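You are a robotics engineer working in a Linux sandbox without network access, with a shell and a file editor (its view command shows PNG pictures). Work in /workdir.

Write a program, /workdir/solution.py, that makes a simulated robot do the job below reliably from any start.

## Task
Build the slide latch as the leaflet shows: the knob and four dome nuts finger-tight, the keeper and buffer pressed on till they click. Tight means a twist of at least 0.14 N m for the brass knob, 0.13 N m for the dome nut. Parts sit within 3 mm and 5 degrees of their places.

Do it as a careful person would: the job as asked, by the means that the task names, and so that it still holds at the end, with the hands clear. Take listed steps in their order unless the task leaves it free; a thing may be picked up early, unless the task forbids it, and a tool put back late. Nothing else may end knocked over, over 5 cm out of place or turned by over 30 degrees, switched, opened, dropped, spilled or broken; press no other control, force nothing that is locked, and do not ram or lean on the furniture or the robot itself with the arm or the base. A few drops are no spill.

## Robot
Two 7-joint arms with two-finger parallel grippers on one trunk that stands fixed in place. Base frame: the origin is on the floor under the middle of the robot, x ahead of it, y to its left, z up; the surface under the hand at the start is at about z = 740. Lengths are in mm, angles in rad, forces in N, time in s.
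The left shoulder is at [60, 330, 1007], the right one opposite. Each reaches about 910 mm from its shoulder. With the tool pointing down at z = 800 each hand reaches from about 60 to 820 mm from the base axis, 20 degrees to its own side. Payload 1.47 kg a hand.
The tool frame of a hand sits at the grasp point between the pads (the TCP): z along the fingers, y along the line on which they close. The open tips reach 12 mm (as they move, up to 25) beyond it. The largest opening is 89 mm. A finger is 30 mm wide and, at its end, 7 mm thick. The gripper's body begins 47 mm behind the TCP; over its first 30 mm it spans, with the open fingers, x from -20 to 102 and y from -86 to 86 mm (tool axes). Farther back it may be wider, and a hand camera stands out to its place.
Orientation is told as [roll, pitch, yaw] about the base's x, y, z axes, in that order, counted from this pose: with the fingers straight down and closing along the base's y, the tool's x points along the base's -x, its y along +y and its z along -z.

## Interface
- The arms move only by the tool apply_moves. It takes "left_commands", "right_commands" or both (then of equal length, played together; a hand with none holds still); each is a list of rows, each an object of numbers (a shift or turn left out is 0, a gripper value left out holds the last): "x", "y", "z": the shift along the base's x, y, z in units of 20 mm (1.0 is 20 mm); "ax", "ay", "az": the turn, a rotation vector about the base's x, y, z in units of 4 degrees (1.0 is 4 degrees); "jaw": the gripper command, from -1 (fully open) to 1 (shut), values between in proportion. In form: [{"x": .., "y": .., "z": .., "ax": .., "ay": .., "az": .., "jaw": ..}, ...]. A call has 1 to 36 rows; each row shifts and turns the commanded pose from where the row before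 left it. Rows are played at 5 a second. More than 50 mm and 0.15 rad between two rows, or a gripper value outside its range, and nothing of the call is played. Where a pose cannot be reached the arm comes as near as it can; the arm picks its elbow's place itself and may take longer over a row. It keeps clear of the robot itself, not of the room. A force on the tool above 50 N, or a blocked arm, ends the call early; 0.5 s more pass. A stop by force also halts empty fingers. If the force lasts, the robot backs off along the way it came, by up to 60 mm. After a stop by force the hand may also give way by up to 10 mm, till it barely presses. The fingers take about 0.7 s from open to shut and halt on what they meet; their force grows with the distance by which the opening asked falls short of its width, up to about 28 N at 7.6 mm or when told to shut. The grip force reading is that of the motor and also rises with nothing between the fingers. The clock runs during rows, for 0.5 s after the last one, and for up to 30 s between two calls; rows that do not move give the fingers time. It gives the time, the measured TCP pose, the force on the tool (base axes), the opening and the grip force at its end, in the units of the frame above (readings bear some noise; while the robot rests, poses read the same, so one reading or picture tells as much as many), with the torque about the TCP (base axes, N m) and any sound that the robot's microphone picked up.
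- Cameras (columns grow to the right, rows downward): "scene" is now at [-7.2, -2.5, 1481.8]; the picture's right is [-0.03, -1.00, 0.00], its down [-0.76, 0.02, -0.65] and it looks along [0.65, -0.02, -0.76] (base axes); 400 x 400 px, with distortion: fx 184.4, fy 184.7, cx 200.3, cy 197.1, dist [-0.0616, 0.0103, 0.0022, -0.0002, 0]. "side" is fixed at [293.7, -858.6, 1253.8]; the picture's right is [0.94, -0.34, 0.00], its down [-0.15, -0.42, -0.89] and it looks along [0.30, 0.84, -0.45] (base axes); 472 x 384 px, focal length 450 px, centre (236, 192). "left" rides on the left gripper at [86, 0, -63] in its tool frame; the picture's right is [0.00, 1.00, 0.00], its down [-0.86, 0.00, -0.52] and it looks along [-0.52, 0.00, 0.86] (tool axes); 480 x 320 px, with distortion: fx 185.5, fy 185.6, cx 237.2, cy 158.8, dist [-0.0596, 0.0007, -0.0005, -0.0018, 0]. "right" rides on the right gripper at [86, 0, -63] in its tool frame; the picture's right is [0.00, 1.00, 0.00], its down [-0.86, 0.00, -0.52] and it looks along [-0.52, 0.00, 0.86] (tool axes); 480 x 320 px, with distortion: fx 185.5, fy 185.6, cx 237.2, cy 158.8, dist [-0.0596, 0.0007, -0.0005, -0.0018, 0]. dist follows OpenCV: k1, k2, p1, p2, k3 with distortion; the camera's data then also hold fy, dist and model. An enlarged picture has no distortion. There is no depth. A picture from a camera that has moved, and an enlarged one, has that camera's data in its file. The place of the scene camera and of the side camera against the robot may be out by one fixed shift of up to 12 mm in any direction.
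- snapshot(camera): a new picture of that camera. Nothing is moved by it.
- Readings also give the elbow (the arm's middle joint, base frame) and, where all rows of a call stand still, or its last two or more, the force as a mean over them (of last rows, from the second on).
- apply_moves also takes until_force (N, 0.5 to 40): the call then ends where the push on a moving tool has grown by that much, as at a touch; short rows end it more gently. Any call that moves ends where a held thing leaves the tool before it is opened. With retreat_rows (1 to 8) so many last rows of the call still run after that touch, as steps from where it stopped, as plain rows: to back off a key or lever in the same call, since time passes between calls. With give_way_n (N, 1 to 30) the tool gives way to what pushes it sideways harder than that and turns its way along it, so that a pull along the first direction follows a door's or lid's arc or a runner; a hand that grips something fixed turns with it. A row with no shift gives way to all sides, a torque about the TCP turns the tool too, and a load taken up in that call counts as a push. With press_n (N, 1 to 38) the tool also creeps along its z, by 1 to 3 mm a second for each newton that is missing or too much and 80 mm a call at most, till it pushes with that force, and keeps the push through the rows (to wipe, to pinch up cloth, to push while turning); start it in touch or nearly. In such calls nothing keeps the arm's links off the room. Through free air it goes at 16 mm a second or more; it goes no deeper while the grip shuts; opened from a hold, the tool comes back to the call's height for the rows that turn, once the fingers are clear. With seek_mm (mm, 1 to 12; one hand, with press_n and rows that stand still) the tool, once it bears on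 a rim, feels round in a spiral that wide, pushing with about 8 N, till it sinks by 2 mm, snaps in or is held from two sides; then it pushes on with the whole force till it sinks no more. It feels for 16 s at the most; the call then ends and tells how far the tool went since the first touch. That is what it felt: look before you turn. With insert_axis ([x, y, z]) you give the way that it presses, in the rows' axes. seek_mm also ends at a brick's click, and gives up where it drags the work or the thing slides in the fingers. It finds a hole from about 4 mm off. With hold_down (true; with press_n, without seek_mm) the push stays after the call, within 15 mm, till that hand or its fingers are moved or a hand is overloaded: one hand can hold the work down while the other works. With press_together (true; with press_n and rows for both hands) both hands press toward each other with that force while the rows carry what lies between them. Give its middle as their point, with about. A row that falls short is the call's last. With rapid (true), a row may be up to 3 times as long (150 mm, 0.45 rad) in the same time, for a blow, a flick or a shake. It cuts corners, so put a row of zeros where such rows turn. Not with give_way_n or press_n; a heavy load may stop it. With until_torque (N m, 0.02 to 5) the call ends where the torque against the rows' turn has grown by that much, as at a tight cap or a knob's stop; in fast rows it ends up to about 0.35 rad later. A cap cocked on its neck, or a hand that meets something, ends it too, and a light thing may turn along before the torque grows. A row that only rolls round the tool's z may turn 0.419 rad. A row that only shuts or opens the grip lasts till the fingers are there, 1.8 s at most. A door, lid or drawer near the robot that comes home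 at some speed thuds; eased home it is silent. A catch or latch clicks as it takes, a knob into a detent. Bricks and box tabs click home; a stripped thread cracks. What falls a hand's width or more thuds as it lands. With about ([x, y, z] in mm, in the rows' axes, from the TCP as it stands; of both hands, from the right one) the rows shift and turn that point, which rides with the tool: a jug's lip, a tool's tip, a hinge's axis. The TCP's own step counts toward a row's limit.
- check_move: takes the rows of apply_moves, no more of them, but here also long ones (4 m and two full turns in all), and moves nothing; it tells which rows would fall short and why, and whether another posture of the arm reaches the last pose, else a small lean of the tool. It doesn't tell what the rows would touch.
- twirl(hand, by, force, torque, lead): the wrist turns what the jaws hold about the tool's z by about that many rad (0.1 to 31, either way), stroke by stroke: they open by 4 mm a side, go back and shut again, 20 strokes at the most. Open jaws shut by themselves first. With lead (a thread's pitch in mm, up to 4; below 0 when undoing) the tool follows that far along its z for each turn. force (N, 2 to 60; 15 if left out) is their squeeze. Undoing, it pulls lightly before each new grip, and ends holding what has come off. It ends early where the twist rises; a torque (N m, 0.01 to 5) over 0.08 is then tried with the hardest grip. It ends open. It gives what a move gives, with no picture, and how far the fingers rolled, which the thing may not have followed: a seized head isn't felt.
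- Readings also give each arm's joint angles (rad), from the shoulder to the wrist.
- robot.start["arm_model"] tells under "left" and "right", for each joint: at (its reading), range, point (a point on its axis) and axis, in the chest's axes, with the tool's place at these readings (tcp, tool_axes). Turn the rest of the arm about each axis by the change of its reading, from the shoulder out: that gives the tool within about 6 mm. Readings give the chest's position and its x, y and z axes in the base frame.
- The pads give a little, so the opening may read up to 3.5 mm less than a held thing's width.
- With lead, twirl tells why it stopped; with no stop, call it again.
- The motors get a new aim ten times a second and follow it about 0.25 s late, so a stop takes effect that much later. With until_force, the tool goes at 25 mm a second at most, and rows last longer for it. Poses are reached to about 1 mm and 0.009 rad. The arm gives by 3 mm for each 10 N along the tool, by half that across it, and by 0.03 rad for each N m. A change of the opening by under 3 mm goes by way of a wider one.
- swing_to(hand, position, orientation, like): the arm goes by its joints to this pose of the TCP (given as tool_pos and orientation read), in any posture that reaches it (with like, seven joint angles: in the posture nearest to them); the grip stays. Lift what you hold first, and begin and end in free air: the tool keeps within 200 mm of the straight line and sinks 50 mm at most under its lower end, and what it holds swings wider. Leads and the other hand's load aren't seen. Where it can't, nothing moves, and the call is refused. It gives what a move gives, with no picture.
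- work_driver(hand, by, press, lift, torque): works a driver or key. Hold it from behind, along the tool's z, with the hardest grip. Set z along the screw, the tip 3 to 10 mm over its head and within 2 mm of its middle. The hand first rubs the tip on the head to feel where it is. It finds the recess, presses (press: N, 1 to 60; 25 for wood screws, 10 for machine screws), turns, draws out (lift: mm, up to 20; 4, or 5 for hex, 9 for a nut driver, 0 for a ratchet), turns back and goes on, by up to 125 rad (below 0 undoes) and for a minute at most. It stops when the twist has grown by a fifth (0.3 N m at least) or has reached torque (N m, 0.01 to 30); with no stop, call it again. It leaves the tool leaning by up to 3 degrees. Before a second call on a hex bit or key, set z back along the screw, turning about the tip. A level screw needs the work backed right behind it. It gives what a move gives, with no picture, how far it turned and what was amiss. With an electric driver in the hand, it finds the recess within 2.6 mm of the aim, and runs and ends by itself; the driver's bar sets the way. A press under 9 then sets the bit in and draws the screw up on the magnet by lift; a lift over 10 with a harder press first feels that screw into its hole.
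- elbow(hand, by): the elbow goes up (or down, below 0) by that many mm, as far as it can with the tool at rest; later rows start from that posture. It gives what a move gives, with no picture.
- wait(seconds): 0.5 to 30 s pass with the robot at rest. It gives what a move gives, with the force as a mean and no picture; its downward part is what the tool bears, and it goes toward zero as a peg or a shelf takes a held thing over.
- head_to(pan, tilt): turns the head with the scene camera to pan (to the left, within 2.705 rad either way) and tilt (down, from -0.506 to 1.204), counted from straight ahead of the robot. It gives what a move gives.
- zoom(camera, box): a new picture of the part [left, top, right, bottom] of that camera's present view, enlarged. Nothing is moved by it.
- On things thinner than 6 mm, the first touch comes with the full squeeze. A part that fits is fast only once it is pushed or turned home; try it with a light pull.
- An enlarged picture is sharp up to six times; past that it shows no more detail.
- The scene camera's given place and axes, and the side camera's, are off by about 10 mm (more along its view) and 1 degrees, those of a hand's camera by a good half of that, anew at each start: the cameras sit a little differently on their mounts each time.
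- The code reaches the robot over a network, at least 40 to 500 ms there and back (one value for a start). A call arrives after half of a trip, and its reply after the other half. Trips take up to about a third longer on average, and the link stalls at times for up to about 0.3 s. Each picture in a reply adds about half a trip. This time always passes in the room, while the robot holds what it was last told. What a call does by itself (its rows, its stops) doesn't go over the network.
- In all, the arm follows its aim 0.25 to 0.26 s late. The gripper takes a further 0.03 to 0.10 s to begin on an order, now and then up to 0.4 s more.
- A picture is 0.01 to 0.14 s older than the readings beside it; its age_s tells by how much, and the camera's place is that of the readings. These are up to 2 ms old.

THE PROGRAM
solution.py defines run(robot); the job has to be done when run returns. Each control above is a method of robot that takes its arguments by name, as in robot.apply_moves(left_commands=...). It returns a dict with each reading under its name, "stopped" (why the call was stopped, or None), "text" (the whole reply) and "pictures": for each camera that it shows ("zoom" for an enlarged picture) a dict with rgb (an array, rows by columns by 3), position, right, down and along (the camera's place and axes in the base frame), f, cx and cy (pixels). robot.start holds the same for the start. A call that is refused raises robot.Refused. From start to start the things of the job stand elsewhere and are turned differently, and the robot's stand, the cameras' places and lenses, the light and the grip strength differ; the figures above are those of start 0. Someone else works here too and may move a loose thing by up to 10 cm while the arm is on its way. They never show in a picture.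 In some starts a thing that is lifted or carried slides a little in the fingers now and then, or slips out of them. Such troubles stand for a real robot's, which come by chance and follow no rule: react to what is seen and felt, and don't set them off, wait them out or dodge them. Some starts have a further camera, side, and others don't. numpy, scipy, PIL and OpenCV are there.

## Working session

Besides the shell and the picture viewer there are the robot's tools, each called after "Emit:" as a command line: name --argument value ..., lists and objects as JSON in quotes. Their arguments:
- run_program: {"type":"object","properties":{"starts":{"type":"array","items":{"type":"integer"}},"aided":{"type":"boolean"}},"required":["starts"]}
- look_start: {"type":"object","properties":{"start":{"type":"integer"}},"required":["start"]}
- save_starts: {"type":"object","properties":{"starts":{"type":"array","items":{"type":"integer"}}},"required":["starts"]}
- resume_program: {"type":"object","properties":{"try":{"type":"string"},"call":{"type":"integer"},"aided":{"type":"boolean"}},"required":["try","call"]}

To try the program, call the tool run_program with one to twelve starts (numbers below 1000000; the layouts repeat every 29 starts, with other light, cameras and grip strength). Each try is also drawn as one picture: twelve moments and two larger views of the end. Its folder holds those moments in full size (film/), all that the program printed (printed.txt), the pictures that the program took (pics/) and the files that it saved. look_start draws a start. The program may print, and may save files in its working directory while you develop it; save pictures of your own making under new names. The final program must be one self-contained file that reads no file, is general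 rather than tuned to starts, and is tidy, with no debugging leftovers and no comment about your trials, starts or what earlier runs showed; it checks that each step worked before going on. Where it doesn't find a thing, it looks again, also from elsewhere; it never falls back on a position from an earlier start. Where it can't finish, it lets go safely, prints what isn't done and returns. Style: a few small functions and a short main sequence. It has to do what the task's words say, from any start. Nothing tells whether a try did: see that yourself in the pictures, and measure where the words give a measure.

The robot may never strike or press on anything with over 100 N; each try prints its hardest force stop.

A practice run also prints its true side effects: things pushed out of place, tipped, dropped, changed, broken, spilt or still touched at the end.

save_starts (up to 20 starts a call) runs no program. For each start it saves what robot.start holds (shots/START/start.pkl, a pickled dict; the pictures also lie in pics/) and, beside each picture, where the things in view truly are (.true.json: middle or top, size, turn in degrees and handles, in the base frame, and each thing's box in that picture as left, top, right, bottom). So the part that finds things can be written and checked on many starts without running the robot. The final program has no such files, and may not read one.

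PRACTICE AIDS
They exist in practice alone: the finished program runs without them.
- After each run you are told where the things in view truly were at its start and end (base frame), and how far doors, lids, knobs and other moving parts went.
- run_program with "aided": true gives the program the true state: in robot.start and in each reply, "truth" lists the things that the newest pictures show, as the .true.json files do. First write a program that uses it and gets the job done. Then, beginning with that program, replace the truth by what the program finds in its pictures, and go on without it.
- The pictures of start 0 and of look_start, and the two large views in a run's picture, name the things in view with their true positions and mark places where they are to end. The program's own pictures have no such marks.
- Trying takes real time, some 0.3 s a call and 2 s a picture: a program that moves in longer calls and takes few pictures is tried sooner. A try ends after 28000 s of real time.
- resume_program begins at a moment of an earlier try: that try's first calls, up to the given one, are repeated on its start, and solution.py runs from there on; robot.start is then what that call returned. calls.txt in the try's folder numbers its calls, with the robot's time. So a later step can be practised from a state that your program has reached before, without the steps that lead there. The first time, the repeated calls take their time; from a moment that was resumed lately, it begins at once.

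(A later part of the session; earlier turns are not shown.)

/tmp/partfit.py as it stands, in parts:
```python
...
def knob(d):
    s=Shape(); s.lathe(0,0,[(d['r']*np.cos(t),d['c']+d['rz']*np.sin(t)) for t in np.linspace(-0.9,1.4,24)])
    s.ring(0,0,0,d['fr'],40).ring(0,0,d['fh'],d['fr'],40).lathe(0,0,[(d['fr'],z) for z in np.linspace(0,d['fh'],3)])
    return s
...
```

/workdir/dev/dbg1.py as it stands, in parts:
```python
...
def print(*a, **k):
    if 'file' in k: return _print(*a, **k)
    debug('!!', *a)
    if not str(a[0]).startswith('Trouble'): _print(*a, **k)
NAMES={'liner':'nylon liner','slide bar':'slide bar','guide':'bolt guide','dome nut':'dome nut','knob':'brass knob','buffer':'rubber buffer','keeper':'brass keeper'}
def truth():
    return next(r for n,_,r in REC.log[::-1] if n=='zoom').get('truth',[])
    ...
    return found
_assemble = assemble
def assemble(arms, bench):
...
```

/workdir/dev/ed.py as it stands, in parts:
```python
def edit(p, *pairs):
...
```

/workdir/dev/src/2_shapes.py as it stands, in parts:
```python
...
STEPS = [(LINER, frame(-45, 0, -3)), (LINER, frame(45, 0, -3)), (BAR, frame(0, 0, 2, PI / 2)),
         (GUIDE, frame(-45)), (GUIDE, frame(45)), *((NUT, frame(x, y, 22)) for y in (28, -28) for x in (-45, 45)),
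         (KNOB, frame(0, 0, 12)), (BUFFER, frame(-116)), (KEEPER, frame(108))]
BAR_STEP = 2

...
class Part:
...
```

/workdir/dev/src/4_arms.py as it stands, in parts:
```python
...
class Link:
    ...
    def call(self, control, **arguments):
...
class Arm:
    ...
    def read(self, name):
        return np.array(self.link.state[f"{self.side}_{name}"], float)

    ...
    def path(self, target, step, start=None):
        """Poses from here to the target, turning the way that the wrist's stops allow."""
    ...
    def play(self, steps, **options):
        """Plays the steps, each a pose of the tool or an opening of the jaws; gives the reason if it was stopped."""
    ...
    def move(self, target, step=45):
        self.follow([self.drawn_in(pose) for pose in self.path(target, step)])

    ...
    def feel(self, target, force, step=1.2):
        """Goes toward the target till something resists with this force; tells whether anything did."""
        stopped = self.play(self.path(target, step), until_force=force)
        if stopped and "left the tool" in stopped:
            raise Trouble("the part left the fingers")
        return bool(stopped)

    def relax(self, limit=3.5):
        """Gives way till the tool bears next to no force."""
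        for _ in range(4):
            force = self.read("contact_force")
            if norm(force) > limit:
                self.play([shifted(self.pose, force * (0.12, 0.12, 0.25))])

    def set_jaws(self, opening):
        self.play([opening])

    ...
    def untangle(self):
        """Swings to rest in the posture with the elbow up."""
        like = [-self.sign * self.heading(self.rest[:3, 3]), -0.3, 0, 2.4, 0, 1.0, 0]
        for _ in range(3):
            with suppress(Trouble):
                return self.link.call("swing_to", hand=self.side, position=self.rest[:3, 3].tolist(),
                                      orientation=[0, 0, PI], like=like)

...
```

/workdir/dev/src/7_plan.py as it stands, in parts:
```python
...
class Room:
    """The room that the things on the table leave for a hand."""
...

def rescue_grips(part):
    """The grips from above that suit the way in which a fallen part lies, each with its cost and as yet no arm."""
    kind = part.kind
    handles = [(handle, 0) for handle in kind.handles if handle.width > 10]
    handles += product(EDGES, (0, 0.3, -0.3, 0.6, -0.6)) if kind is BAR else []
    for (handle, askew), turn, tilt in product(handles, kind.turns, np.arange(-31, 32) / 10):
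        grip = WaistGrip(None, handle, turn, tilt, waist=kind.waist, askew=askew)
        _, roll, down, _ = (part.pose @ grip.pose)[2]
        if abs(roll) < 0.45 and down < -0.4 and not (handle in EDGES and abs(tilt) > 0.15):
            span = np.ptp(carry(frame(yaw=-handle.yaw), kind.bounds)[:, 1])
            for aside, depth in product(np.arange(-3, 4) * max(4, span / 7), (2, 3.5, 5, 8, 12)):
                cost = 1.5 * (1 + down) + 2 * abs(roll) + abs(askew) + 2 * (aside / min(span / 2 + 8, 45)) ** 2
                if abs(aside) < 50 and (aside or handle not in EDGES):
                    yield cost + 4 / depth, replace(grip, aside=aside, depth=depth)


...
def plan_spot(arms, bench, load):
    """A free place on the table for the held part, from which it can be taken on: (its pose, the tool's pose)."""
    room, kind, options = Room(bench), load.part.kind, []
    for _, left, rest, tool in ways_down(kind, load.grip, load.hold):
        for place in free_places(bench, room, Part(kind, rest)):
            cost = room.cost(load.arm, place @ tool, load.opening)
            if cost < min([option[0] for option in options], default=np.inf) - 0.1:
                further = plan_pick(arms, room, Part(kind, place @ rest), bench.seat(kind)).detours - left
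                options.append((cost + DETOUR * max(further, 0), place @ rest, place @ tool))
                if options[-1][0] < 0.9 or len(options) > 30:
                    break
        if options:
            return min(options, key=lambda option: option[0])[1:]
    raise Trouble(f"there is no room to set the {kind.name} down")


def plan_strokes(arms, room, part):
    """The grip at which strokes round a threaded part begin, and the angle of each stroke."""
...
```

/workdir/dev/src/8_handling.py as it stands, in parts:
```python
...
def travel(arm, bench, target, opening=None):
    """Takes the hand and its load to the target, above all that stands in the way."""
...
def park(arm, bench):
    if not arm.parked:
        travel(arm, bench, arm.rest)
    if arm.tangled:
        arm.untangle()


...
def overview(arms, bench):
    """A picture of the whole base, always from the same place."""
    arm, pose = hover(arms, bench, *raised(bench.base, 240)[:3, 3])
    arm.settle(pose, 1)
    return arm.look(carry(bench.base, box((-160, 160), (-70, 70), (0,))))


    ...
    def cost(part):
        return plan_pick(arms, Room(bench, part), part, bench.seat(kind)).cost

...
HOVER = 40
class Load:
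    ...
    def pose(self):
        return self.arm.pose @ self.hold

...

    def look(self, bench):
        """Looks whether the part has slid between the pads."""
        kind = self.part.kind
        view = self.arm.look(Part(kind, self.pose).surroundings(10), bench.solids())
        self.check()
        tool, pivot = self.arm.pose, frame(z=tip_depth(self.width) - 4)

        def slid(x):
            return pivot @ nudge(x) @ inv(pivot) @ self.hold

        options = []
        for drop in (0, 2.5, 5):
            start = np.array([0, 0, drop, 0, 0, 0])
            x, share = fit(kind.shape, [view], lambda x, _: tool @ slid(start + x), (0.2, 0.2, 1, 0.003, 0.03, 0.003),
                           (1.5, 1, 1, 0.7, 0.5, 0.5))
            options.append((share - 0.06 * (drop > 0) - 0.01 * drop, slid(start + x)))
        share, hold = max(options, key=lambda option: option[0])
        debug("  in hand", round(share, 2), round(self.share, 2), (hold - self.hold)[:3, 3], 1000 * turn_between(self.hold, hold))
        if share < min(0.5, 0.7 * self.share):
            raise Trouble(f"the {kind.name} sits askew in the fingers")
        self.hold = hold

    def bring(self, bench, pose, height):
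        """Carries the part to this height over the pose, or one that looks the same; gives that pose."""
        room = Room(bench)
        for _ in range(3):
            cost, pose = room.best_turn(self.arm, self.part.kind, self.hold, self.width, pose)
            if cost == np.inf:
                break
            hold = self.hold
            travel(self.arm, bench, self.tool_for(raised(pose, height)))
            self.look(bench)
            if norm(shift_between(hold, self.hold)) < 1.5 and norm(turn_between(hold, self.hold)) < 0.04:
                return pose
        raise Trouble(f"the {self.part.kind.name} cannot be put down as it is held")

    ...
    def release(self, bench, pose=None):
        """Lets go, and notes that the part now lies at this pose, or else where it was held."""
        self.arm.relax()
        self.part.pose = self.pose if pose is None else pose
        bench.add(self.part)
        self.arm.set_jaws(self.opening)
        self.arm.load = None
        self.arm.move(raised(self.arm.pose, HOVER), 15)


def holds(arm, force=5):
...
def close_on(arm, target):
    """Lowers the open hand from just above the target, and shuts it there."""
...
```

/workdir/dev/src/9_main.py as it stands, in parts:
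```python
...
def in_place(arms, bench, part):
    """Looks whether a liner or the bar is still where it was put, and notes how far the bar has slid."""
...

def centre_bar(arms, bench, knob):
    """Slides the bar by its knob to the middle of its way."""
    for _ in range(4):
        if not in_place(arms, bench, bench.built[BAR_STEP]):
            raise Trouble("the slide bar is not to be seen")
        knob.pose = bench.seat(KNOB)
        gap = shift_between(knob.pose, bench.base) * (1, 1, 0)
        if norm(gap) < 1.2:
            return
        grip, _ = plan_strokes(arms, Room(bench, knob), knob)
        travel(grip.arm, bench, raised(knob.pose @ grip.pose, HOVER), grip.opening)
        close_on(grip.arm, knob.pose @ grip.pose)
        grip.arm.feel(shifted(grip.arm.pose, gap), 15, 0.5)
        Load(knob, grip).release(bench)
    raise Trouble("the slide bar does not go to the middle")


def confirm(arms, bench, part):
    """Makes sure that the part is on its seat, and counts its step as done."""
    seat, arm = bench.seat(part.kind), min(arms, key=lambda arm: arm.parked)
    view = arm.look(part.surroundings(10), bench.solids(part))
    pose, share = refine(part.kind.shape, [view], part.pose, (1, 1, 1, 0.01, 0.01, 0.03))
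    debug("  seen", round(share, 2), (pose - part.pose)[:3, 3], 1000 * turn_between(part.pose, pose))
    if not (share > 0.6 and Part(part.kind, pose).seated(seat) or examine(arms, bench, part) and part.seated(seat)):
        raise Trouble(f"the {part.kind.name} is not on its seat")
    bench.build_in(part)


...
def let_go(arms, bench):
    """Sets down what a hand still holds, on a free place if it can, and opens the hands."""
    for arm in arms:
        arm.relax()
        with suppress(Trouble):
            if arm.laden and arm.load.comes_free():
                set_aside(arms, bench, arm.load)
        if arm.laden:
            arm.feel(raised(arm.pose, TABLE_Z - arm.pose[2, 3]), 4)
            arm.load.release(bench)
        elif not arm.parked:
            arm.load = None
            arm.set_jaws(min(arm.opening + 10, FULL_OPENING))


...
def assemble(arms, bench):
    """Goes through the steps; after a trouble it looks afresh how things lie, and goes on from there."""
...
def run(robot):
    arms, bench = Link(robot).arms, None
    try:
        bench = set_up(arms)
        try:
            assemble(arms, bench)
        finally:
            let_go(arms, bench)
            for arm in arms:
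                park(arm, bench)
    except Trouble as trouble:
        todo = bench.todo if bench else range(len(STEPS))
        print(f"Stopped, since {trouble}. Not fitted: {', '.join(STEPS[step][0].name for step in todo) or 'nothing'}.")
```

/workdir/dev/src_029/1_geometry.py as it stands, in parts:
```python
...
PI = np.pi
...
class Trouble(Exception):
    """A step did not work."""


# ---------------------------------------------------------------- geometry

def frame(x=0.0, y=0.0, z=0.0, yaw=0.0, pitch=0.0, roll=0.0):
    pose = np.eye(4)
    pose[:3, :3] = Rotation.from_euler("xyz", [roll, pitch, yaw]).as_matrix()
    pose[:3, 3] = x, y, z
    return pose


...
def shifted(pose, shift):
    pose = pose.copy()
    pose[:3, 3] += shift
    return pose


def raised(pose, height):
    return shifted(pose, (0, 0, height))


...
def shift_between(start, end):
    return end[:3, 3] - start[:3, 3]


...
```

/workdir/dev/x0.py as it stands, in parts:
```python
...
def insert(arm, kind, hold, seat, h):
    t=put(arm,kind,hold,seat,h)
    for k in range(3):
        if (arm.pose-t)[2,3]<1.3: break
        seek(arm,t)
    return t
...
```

```bash
cd /workdir; python3 - <<'E'
import sys; sys.path.insert(0,'dev')
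from ed import edit
edit('1_geometry.py',('''    """A step did not work."""

''','''    """A step did not work."""


def retried(action, *arguments, **keywords):
    """The result of an action that is given three tries."""
    for _ in range(2):
        with suppress(Trouble):
            return action(*arguments, **keywords)
    return action(*arguments, **keywords)

'''))
edit('2_shapes.py',('BAR_STEP = 2','BAR_STEP, KNOB_STEP = 2, 9'))
edit('4_arms.py',(('''        for _ in range(3):
            with suppress(Trouble):
                return self.link.call("swing_to"''','    def look('),'''        with suppress(Trouble):
            retried(self.link.call, "swing_to", hand=self.side, position=self.rest[:3, 3].tolist(),
                    orientation=[0, 0, PI], like=like)

'''))
edit('7_plan.py',('''def rescue_grips(''','''def withdrawn(tool):
    """The pose to which an opened hand must slide so that its lower finger is no longer under the part."""
    return shifted(tool, -55 * tool[2, 1] * tool[:3, 1] * (1, 1, 0))


def rescue_grips('''),
('''            cost = room.cost(load.arm, place @ tool, load.opening)
''','''            cost = max(room.cost(load.arm, place @ pose, load.opening) for pose in (tool, withdrawn(tool)))
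'''))
edit('8_handling.py',('''        self.arm.load = None
        self.arm.move(raised''','''        self.arm.load = None
        if abs(self.arm.pose[2, 1]) > 0.3:
            self.arm.feel(withdrawn(self.arm.pose), 8, 4)
        self.arm.move(raised'''))
edit('9_main.py',
(('def centre_bar(','def confirm('),'''def centre_bar(arms, bench, knob):
    """Slides the bar by its knob to the middle of its way."""
    bar = bench.built[BAR_STEP]
    for _ in range(4):
        if not in_place(arms, bench, bar):
            raise Trouble("the slide bar is not to be seen")
        knob.pose = shifted(knob.pose, shift_between(knob.pose, bar.pose) * (1, 1, 0))
        gap = shift_between(bar.pose, bench.base) * (1, 1, 0)
        if norm(gap) < 1.2:
            return
        grip, _ = plan_strokes(arms, Room(bench, knob), knob)
        travel(grip.arm, bench, raised(knob.pose @ grip.pose, HOVER), grip.opening)
        close_on(grip.arm, knob.pose @ grip.pose)
        grip.arm.play(grip.arm.path(shifted(grip.arm.pose, gap), 0.5), until_force=15)
        grip.arm.relax()
        grip.arm.set_jaws(grip.opening)
        grip.arm.move(raised(grip.arm.pose, HOVER), 15)
    raise Trouble("the slide bar does not go to the middle")


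'''),
('''        bench = set_up(arms)
        try:
            assemble(arms, bench)
''','''        bench = retried(set_up, arms)
        try:
            assemble(arms, bench)
            retried(centre_bar, arms, bench, bench.built[KNOB_STEP])
'''))
s=open('dev/dbg1.py').read()
i=s.index('_assemble = assemble')
s=s[:i]+'''_set_up0 = set_up
def set_up(arms):
    global BENCH, ARMS
    ARMS = arms; BENCH = _set_up0(arms); return BENCH
_run0 = run
def run(robot):
    _run0(robot)
    arms, bench = ARMS, BENCH
    try:
        overview(arms, bench); T = truth(); bad = []; park(arms[0], bench); park(arms[1], bench); worst = 0
        for (kind, seat), z in zip(STEPS, (780,780,785,786,786,806,806,806,806,807,784,786)):
            p = (bench.base @ seat)[:2, 3]
            d = min([norm(t['centre'][:2] - p) for t in T if t['name'] == NAMES[kind.name] and abs(t['centre'][2] - z) < 1.6 and t['tilt'] < 4], default=99)
            worst = max(worst, d)
            if d > 2.5: bad.append(kind.name)
        print('RESULT', 'ok' if not bad else bad, 'worst', round(worst, 1), 't', arms[0].link.state['clock'])
    except Trouble as e: print('RESULT unknown', e)
'''
open('dev/dbg1.py','w').write(s)
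open('dev/res.py','w').write('''_set_up = set_up
def set_up(arms):
    for a in arms: a.move(raised(a.pose, 60)); a.untangle()
    bench = _set_up(arms)
    for i in range(PREBUILT): bench.built[i] = Part(STEPS[i][0], bench.base @ STEPS[i][1])
    bench.mishaps[bench.wanted] = [np.array(LOST)]
    del STEPS[UPTO:]
    return bench
''')
E
echo "PREBUILT=2; LOST=(365,-54); UPTO=3; KNOB_STEP=2; centre_bar=lambda *a: None" > /tmp/r.py; dev/build.sh 9 dev/dbg1.py /tmp/r.py dev/res.py
```

```text
(no output)
```

Emit:
resume_program --try "031_start90" --call 287 --aided true

```text
start 90: the program ran to its end; ended at 928 s after 180 calls; force stops 0; side effects: none; picture: runs/032_start90/film.png
truly, at the start (base frame, mm): nylon liner middle [283.0, -10.0, 748.0], turned -103.0 degrees; bolt guide middle [502.0, 120.0, 751.0], turned -165.0 degrees; nylon liner middle [373.0, -33.0, 748.0], turned 70.0 degrees; bolt guide middle [605.0, 89.0, 751.0], turned -12.0 degrees; slide bar middle [332.0, -175.0, 748.0], turned -98.0 degrees; brass knob middle [495.0, -291.0, 760.0], turned 24.0 degrees; dome nut middle [623.0, -8.0, 749.0], turned -162.0 degrees; dome nut middle [264.0, -271.0, 749.0], turned -40.0 degrees; dome nut middle [619.0, -283.0, 749.0], turned -44.0 degrees; dome nut middle [427.0, -124.0, 749.0], turned 176.0 degrees; brass keeper middle [411.0, 58.0, 751.0], turned 132.0 degrees; rubber buffer middle [439.0, -199.0, 749.0], turned -105.0 degrees; cracked wheel middle [445.0, 330.0, 751.0], turned -90.0 degrees; axle nut middle [520.0, 441.0, 826.0], turned -90.0 degrees; cheek plate middle [520.0, 473.0, 818.0], turned -90.0 degrees; leaflet middle [769.0, -78.0, 873.0], turned -89.0 degrees
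truly, at the end (base frame, mm): nylon liner middle [524.0, -125.0, 780.0], turned -90.0 degrees; bolt guide middle [502.0, 120.0, 751.0], turned -165.0 degrees; nylon liner middle [524.0, -34.0, 780.0], turned -90.0 degrees; bolt guide middle [605.0, 89.0, 751.0], turned -12.0 degrees; slide bar middle [524.0, -80.0, 785.0], turned -90.0 degrees; brass knob middle [495.0, -291.0, 760.0], turned 24.0 degrees; dome nut middle [623.0, -8.0, 749.0], turned -162.0 degrees; dome nut middle [264.0, -271.0, 749.0], turned -40.0 degrees; dome nut middle [619.0, -283.0, 749.0], turned -44.0 degrees; dome nut middle [413.0, -124.0, 749.0], turned 167.0 degrees; brass keeper middle [411.0, 58.0, 751.0], turned 132.0 degrees; rubber buffer middle [399.0, -214.0, 749.0], turned -105.0 degrees; combination spanner middle [360.0, 495.0, 757.0], turned -90.0 degrees; spanner rest middle [360.0, 495.0, 747.0], turned -90.0 degrees; axle nut middle [520.0, 505.0, 826.0], turned -90.0 degrees; axle nut middle [520.0, 441.0, 826.0], turned -90.0 degrees
RESULT ok worst 1.5 t 927.8
calls 180 pictures 46 real s 227
```

```bash
cd /workdir; ls; ls dev dev/src; cat dev/build.sh; wc -l dev/src/*
```

```text
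dev
pics
runs
shots
solution.py
start0
dev:
brief.sh
build.sh
data
dbg0.py
dbg1.py
debug.py
e1.py
e2.py
e3.py
e4.py
e5.py
e6.py
e7.py
e8.py
ed.py
ev.py
events.py
heard.py
i1.py
inject.py
lib0.py
load.py
mont.py
res.py
showev.py
showlog.py
showviews.py
src
src_026
src_029
src_old
t10.py
t11.py
t12.py
t13.py
t4.py
t5.py
t6.py
t7.py
t8.py
t9.py
t_id.py
t_mc.py
t_near.py
t_plan.py
t_rescue.py
t_scan.py
t_truth.py
vis0.py
x0.py
x1.py
x2.py

dev/src:
1_geometry.py
2_shapes.py
3_vision.py
4_arms.py
5_base.py
6_bench.py
7_plan.py
8_handling.py
9_main.py
#!/bin/bash
# usage: build.sh MAXDIGIT extra.py...
cd /workdir; n=$1; shift
(for f in dev/src/[1-$n]*.py; do cat $f; echo; echo; done; cat "$@" dev/debug.py) > solution.py
python3 -m py_compile solution.py && rm -rf __pycache__
  104 dev/src/1_geometry.py
  257 dev/src/2_shapes.py
  193 dev/src/3_vision.py
  188 dev/src/4_arms.py
   60 dev/src/5_base.py
  291 dev/src/6_bench.py
  263 dev/src/7_plan.py
  397 dev/src/8_handling.py
  165 dev/src/9_main.py
 1918 total
```

```bash
cd /workdir; cat dev/src/1_geometry.py dev/src/2_shapes.py
```

```text
"""Builds the slide latch: liners, bar, guides, dome nuts, knob, buffer and keeper.

Lengths are in mm and angles in rad. A pose is a 4 x 4 matrix in the robot's base frame.
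A part's own frame lies in the middle of its underside, with z up.
"""
from contextlib import suppress
from dataclasses import dataclass, replace
from functools import cached_property, lru_cache
from itertools import product

import cv2
import numpy as np
from numpy.linalg import inv, norm
from scipy import ndimage
from scipy.optimize import least_squares
from scipy.spatial import ConvexHull
from scipy.spatial.transform import Rotation

PI = np.pi
TABLE_Z = 740.0
PLATE_Z = TABLE_Z + 35


class Trouble(Exception):
    """A step did not work."""


def retried(action, *arguments, **keywords):
    """The result of an action that is given three tries."""
    for _ in range(2):
        with suppress(Trouble):
            return action(*arguments, **keywords)
    return action(*arguments, **keywords)


# ---------------------------------------------------------------- geometry

def frame(x=0.0, y=0.0, z=0.0, yaw=0.0, pitch=0.0, roll=0.0):
    pose = np.eye(4)
    pose[:3, :3] = Rotation.from_euler("xyz", [roll, pitch, yaw]).as_matrix()
    pose[:3, 3] = x, y, z
    return pose


def nudge(step):
    """The pose for a shift and a rotation vector, six numbers in all."""
    pose = np.eye(4)
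    pose[:3, :3] = Rotation.from_rotvec(step[3:6]).as_matrix()
    pose[:3, 3] = step[:3]
    return pose


def carry(pose, points):
    return np.asarray(points, float) @ pose[:3, :3].T + pose[:3, 3]


def shifted(pose, shift):
    pose = pose.copy()
    pose[:3, 3] += shift
    return pose


def raised(pose, height):
    return shifted(pose, (0, 0, height))


def turned(pose, point, rotvec):
    """The pose after a turn about a point."""
    return nudge(np.r_[point, rotvec]) @ shifted(pose, -np.asarray(point))


def shift_between(start, end):
    return end[:3, 3] - start[:3, 3]


def turn_between(start, end):
    return Rotation.from_matrix(end[:3, :3] @ start[:3, :3].T).as_rotvec()


def yaw_of(pose):
    return np.arctan2(pose[1, 0] - pose[0, 1], pose[0, 0] + pose[1, 1])


def tilt_of(pose):
    return np.arccos(np.clip(pose[2, 2], -1, 1))


def wrap(angle, period=2 * PI):
    return (angle + period / 2) % period - period / 2


def box(xs, ys, zs):
    return np.stack(np.meshgrid(xs, ys, zs, indexing="ij"), -1).reshape(-1, 3).astype(float)


def faces(corners):
    """The planes that bound a convex solid."""
    return np.unique(ConvexHull(corners).equations.round(3), axis=0)


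def lattice(corners, step):
    """Points that fill the box around these corners."""
    return box(*(np.linspace(low, high, int((high - low) / step) + 2)
                 for low, high in zip(corners.min(0), corners.max(0))))
# ---------------------------------------------------------------- shapes

class Shape:
    """Points on a thing's sharp edges and round skin, and the convex solids that make up its body."""

    def __init__(self):
        self.points = np.zeros((0, 3))
        self.ways = np.zeros((0, 3))  # the tangent of an edge, the normal of the skin
        self.skin = np.zeros(0, bool)
        self.solids = []

    @cached_property
    def hulls(self):
        return [faces(corners) for corners in self.solids]

    def add(self, points, ways, skin=False):
        self.points = np.vstack([self.points, points])
        self.ways = np.vstack([self.ways, np.broadcast_to(ways, points.shape)])
        self.skin = np.r_[self.skin, np.full(len(points), skin)]
        return self

    def edges(self, starts, ends, step):
        for start, end in zip(starts, ends):
            length = norm(end - start)
            way = (end - start) / length
            self.add(start + np.linspace(1, length - 1, np.clip(int(length / step), 2, 32))[:, None] * way, way)
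        return self

    def outline(self, corners, step):
        corners = np.array(corners, float)
        return self.edges(corners, np.roll(corners, 1, 0), step)

    def prism(self, section, depth, step):
        near = np.array(section, float)
        return self.outline(near, step).outline(near + depth, step).edges(near, near + depth, step)

    def ring(self, x, y, z, radius, count=None):
        angle = np.linspace(0, 2 * PI, count or int(8 + 4 * radius), endpoint=False)
        cos, sin = np.cos(angle), np.sin(angle)
        return self.add(np.c_[x + radius * cos, y + radius * sin, z + 0 * angle], np.c_[-sin, cos, 0 * angle])

    def solid(self, corners):
        self.solids.append(np.array(corners, float))
        return self

    def post(self, x, y, profile):
        angle = np.linspace(0, 2 * PI, 16, endpoint=False)
        return self.solid([(x + r * np.cos(a), y + r * np.sin(a), z) for r, z in profile for a in angle])

    def lathe(self, profile):
        """A convex solid of revolution; the profile lists (radius, z) from below."""
        profile = np.array(profile, float)
        angle = np.linspace(0, 2 * PI, 96, endpoint=False)
        cos, sin = np.cos(angle), np.sin(angle)
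        for (radius, z), slope in zip(profile, np.gradient(profile, axis=0)):
            out, up = slope / norm(slope)
            self.add(np.c_[radius * cos, radius * sin, z + 0 * cos], np.c_[up * cos, up * sin, 0 * cos - out], True)
        return self.post(0, 0, np.vstack([profile[:-1:3], profile[-1]]))


def rectangle(left, right, half, z):
    return [(left, -half, z), (right, -half, z), (right, half, z), (left, half, z)]


def channel_shape(length, outer, inner, back, web, lips, step):
    """A U-section along x: its back, the inner face of its web and its lips lie at these heights."""
    side = [(outer, back), (outer, lips), (inner, lips), (inner, web)]
    section = [(-length / 2, y, z) for y, z in side] + [(-length / 2, -y, z) for y, z in side[::-1]]
    shape, ends = Shape().prism(section, (length, 0, 0), step), (-length / 2, length / 2)
    for sign in (-1, 1):
        shape.solid(box(ends, (sign * inner, sign * outer), (back, lips)))
    return shape.solid(box(ends, (-outer, outer), (back, web)))


def liner_shape():
    return channel_shape(23.9, 15.45, 11.65, 0.1, 5, 15.9, 1.2)


def guide_shape():
    shape = channel_shape(23.7, 39.9, 16.2, 21.8, 13.3, 0.2, 2)
    for y, z in product((-28, 28), (0.2, 21.8)):
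        shape.ring(0, y, z, 5.8)
    return shape


def keeper_shape():
    return channel_shape(33.8, 34.9, 13.5, 21.9, 14.4, 0.1, 2).ring(0, 25, 0.1, 3.6).ring(0, -25, 0.1, 3.6)


def bar_shape():
    below, above = np.array(rectangle(-10.9, 10.9, 84.9, 0.2)), np.array(rectangle(-10.6, 10.6, 84.5, 9.8))
    shape = Shape().outline(below, 2).outline(above, 1).edges(below, above, 2).ring(0, 0, 16.3, 2.9, 36)
    return shape.solid(np.vstack([below, above])).post(0, 0, [(3.6, 10), (3.6, 15.5)])


def nut_shape():
    hexagon = np.array([(9.8 * np.cos(a), 9.8 * np.sin(a), 0.1) for a in np.arange(1, 12, 2) * PI / 6])
    shape = Shape().prism(hexagon, (0, 0, 8.2), 1.2).ring(0, 0, 0.1, 5.2).solid(np.vstack([hexagon, hexagon + (0, 0, 8.2)]))
    return shape.lathe([(7.9 * np.cos(a), 10.3 + 8.5 * np.sin(a)) for a in np.linspace(-0.2, 1.4, 17)])


def knob_shape():
    radii = [9.4, 11.6, 13.0, 13.9, 14.5, 14.8, 14.9, 14.95, 15, 15, 14.95, 14.85, 14.65, 14.4, 14, 13.5, 12.9, 12,
             10.4, 7.3]
    shape = Shape().ring(0, 0, 0.1, 4.2).ring(0, 0, 0.1, 12.9).ring(0, 0, 8, 12.9)
    shape.lathe([(13, z) for z in np.linspace(0.5, 7.5, 6)])
    return shape.lathe([(8, z) for z in np.linspace(8, 20, 7)]).lathe(np.c_[radii, np.arange(20.4, 40)])


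def buffer_shape():
    shape = Shape().ring(0, 0, 0.1, 3.6, 36).ring(0, 0, 0.1, 10).ring(0, 0, 15.9, 10).ring(0, 0, 17.9, 7.9)
    return shape.post(0, 0, [(10, 15.9), (7.9, 17.9)]).lathe([(10, z) for z in np.linspace(0.5, 15.9, 11)])


def base_shape():
    """The base with its origin on the plate, midway between the pockets, and x toward the keeper."""
    shape = Shape()
    for left, right, half, z in ((-149.8, 149.8, 54.8, -6.3), (-135, 80, 43, 0), (86, 135, 43, 0)):
        shape.outline(rectangle(left, right, half, z - 0.6), 4).solid(box((left, right), (-half, half), (-35, z)))
    for sign in (-1, 1):
        for x in (-45, 45):
            shape.ring(x, 28 * sign, 29.4, 4).post(x, 28 * sign, [(5, 0), (5, 29)])
        shape.ring(-125, 32 * sign, 0.1, 3.9).ring(0, 34 * sign, 0.1, 3.9)
    for x, y in ((-116, 0), (108, -25), (108, 25)):
        shape.ring(x, y, 9.4, 2.1).post(x, y, [(3, 0), (3, 9)])
    return shape


def tip_depth(opening):
    """How far the finger tips reach beyond the TCP."""
    return np.interp(opening, (22, 36, 45, 67, 89), (25.2, 24.6, 23.7, 19.7, 12))


def finger_solids(opening, margin=0.0):
    """The pads, their backs and the knuckles, in the tool frame."""
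    tip, inner = tip_depth(opening), opening / 2
    pieces = ((15, 0, 7, 0, 39), (9, 5, 12.5, 7, 45), (15, -1, 20, 38, 75))
    return [box((-half - margin, half + margin), (sign * (inner + near - margin), sign * (inner + far + margin)),
                (tip - low + margin, tip - high))
            for half, near, far, low, high in pieces for sign in (-1, 1)]


@lru_cache(None)
def hand_points(opening):
    """Points throughout the fingers, the gripper's body with its camera, and the wrist, in the tool frame."""
    fingers = [lattice(solid, step) for solid, step in zip(finger_solids(opening), (5, 5, 8, 8, 12, 12))]
    body = [lattice(box((-22, 22), (-86, 86), (-47, -77)), 16), lattice(box((66, 114), (-22, 22), (-50, -90)), 20),
            lattice(box((-62, 66), (-24, 24), (-82,)), 20), lattice(box((-40, 40), (-70, 70), (-100,)), 25),
            lattice(box((-65, 65), (-65, 65), (-135, -300)), 45)]
    return np.vstack(fingers + body)


@dataclass(frozen=True)
class Handle:
    """A way to take an upright part: across this direction and width, with the finger tips this high."""
    yaw: float
    width: float
    tips: float
    slack: float  # how far from the pads' middle the part may sit
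    offset: float = 0.0  # how far from the part's middle the fingers meet
    play: float = 10.0  # by how much the jaws open to let go


@dataclass(frozen=True, eq=False)
class Kind:
    """A sort of part. It looks the same after a turn by period; only its first handle suits its seat."""
    name: str
    shape: Shape
    colour: str
    period: float
    entry: float  # the height over its seat at which it is still clear of it
    waist: float  # the height at which it is taken when it has fallen
    joint: str
    rests: tuple  # the other ways in which it can lie
    handles: tuple

    @property
    def turns(self):
        return np.arange(0, 2 * PI - 0.01, self.period or PI / 6)

    @cached_property
    def bounds(self):
        corners = np.vstack(self.shape.solids)
        return box(*np.c_[corners.min(0), corners.max(0)])

    @cached_property
    def size(self):
        return np.ptp(self.bounds, axis=0).max()

    def lying(self, turn, x, y, floor):
        """The pose, turned like this, in which the part's middle is over x, y and it just touches the floor."""
        middle = carry(turn, self.bounds.mean(0))
        lowest = carry(turn, np.vstack(self.shape.solids))[:, 2].min()
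        return shifted(turn, (x - middle[0], y - middle[1], floor - lowest))


BASE = base_shape()
ON_SIDE, ON_FLANK, ON_BACK = frame(pitch=PI / 2), frame(roll=PI / 2), frame(pitch=PI)
LINER = Kind("liner", liner_shape(), "grey", PI, 7, 8, "loose", (ON_SIDE, ON_FLANK, ON_BACK),
             (Handle(0, 24, 5, 0), Handle(0, 24, 1.3, 14), Handle(PI / 2, 31, 2, 15), Handle(PI / 2, 4, 7, 14, 13.5)))
BAR = Kind("slide bar", bar_shape(), "grey", PI, 15, 5, "loose", (ON_SIDE, frame(pitch=2.46), ON_BACK),
           (Handle(0, 22, 1.5, 22), *(Handle(yaw, 8, 10.8, 11) for yaw in np.arange(6) * PI / 6)))
GUIDE = Kind("guide", guide_shape(), "dark", PI, 34, 15, "loose", (ON_SIDE, ON_BACK),
             (Handle(0, 24, 14, 22), Handle(PI / 2, 80, 4, 15)))
NUT = Kind("dome nut", nut_shape(), "grey", PI / 3, 14, 5, "thread", (ON_SIDE, frame(pitch=1.8), frame(roll=1.9)),
           (Handle(0, 17, 1.3, 10), *(Handle(yaw, 18.5, 1.3, 11) for yaw in (-PI / 12, PI / 12, PI / 6))))
KNOB = Kind("knob", knob_shape(), "brass", 0, 11, 29, "thread", (frame(pitch=1.5), ON_BACK), (Handle(0, 30, 18, 8),))
BUFFER = Kind("buffer", buffer_shape(), "red", 0, 14, 9, "snap", (ON_SIDE, ON_BACK), (Handle(0, 20, 3, 10),))
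KEEPER = Kind("keeper", keeper_shape(), "brass", PI, 14, 15, "snap", (ON_SIDE, ON_BACK),
              (Handle(0, 34, 13.5, 15), Handle(PI / 2, 70, 4, 15)))
KINDS = LINER, BAR, GUIDE, NUT, KNOB, BUFFER, KEEPER
EDGES = Handle(0, 10, 0, 0, play=30), Handle(PI, 10, 0, 0, play=30)  # across the thickness of a bar that has rolled over

STEPS = [(LINER, frame(-45, 0, -3)), (LINER, frame(45, 0, -3)), (BAR, frame(0, 0, 2, PI / 2)),
         (GUIDE, frame(-45)), (GUIDE, frame(45)), *((NUT, frame(x, y, 22)) for y in (28, -28) for x in (-45, 45)),
         (KNOB, frame(0, 0, 12)), (BUFFER, frame(-116)), (KEEPER, frame(108))]
BAR_STEP, KNOB_STEP = 2, 9


@dataclass(eq=False)
class Part:
    kind: Kind
    pose: np.ndarray

    @property
    def solids(self):
        return [carry(self.pose, solid) for solid in self.kind.shape.solids]

    @property
    def middle(self):
        return carry(self.pose, self.kind.bounds.mean(0))

    @property
    def upright(self):
        return tilt_of(self.pose) < 0.07

    @property
    def aloft(self):
        """Whether it lies on the base or leans on it."""
        return self.middle[2] > TABLE_Z + 24

    def covers(self, point, margin):
        return (np.abs(carry(inv(self.pose), point) - self.kind.bounds.mean(0))
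                < np.ptp(self.kind.bounds, axis=0) / 2 + margin).all()

    def offset(self, seat):
        """How far it is from the seat, in the seat's axes."""
        return (inv(seat) @ self.pose)[:3, 3]

    def seated(self, seat, height=1.8):
        play = 2.2, 8 if self.kind is BAR else 2.2, height
        aligned = self.kind.period < PI or abs(wrap(yaw_of(self.pose) - yaw_of(seat), PI)) < 0.07
        return self.upright and aligned and (np.abs(self.offset(seat)) < play).all()

    def surroundings(self, margin):
        corners = carry(self.pose, self.kind.bounds)
        return np.vstack([corners + shift for shift in box((-margin, margin), (-margin, margin), (0,))])
```

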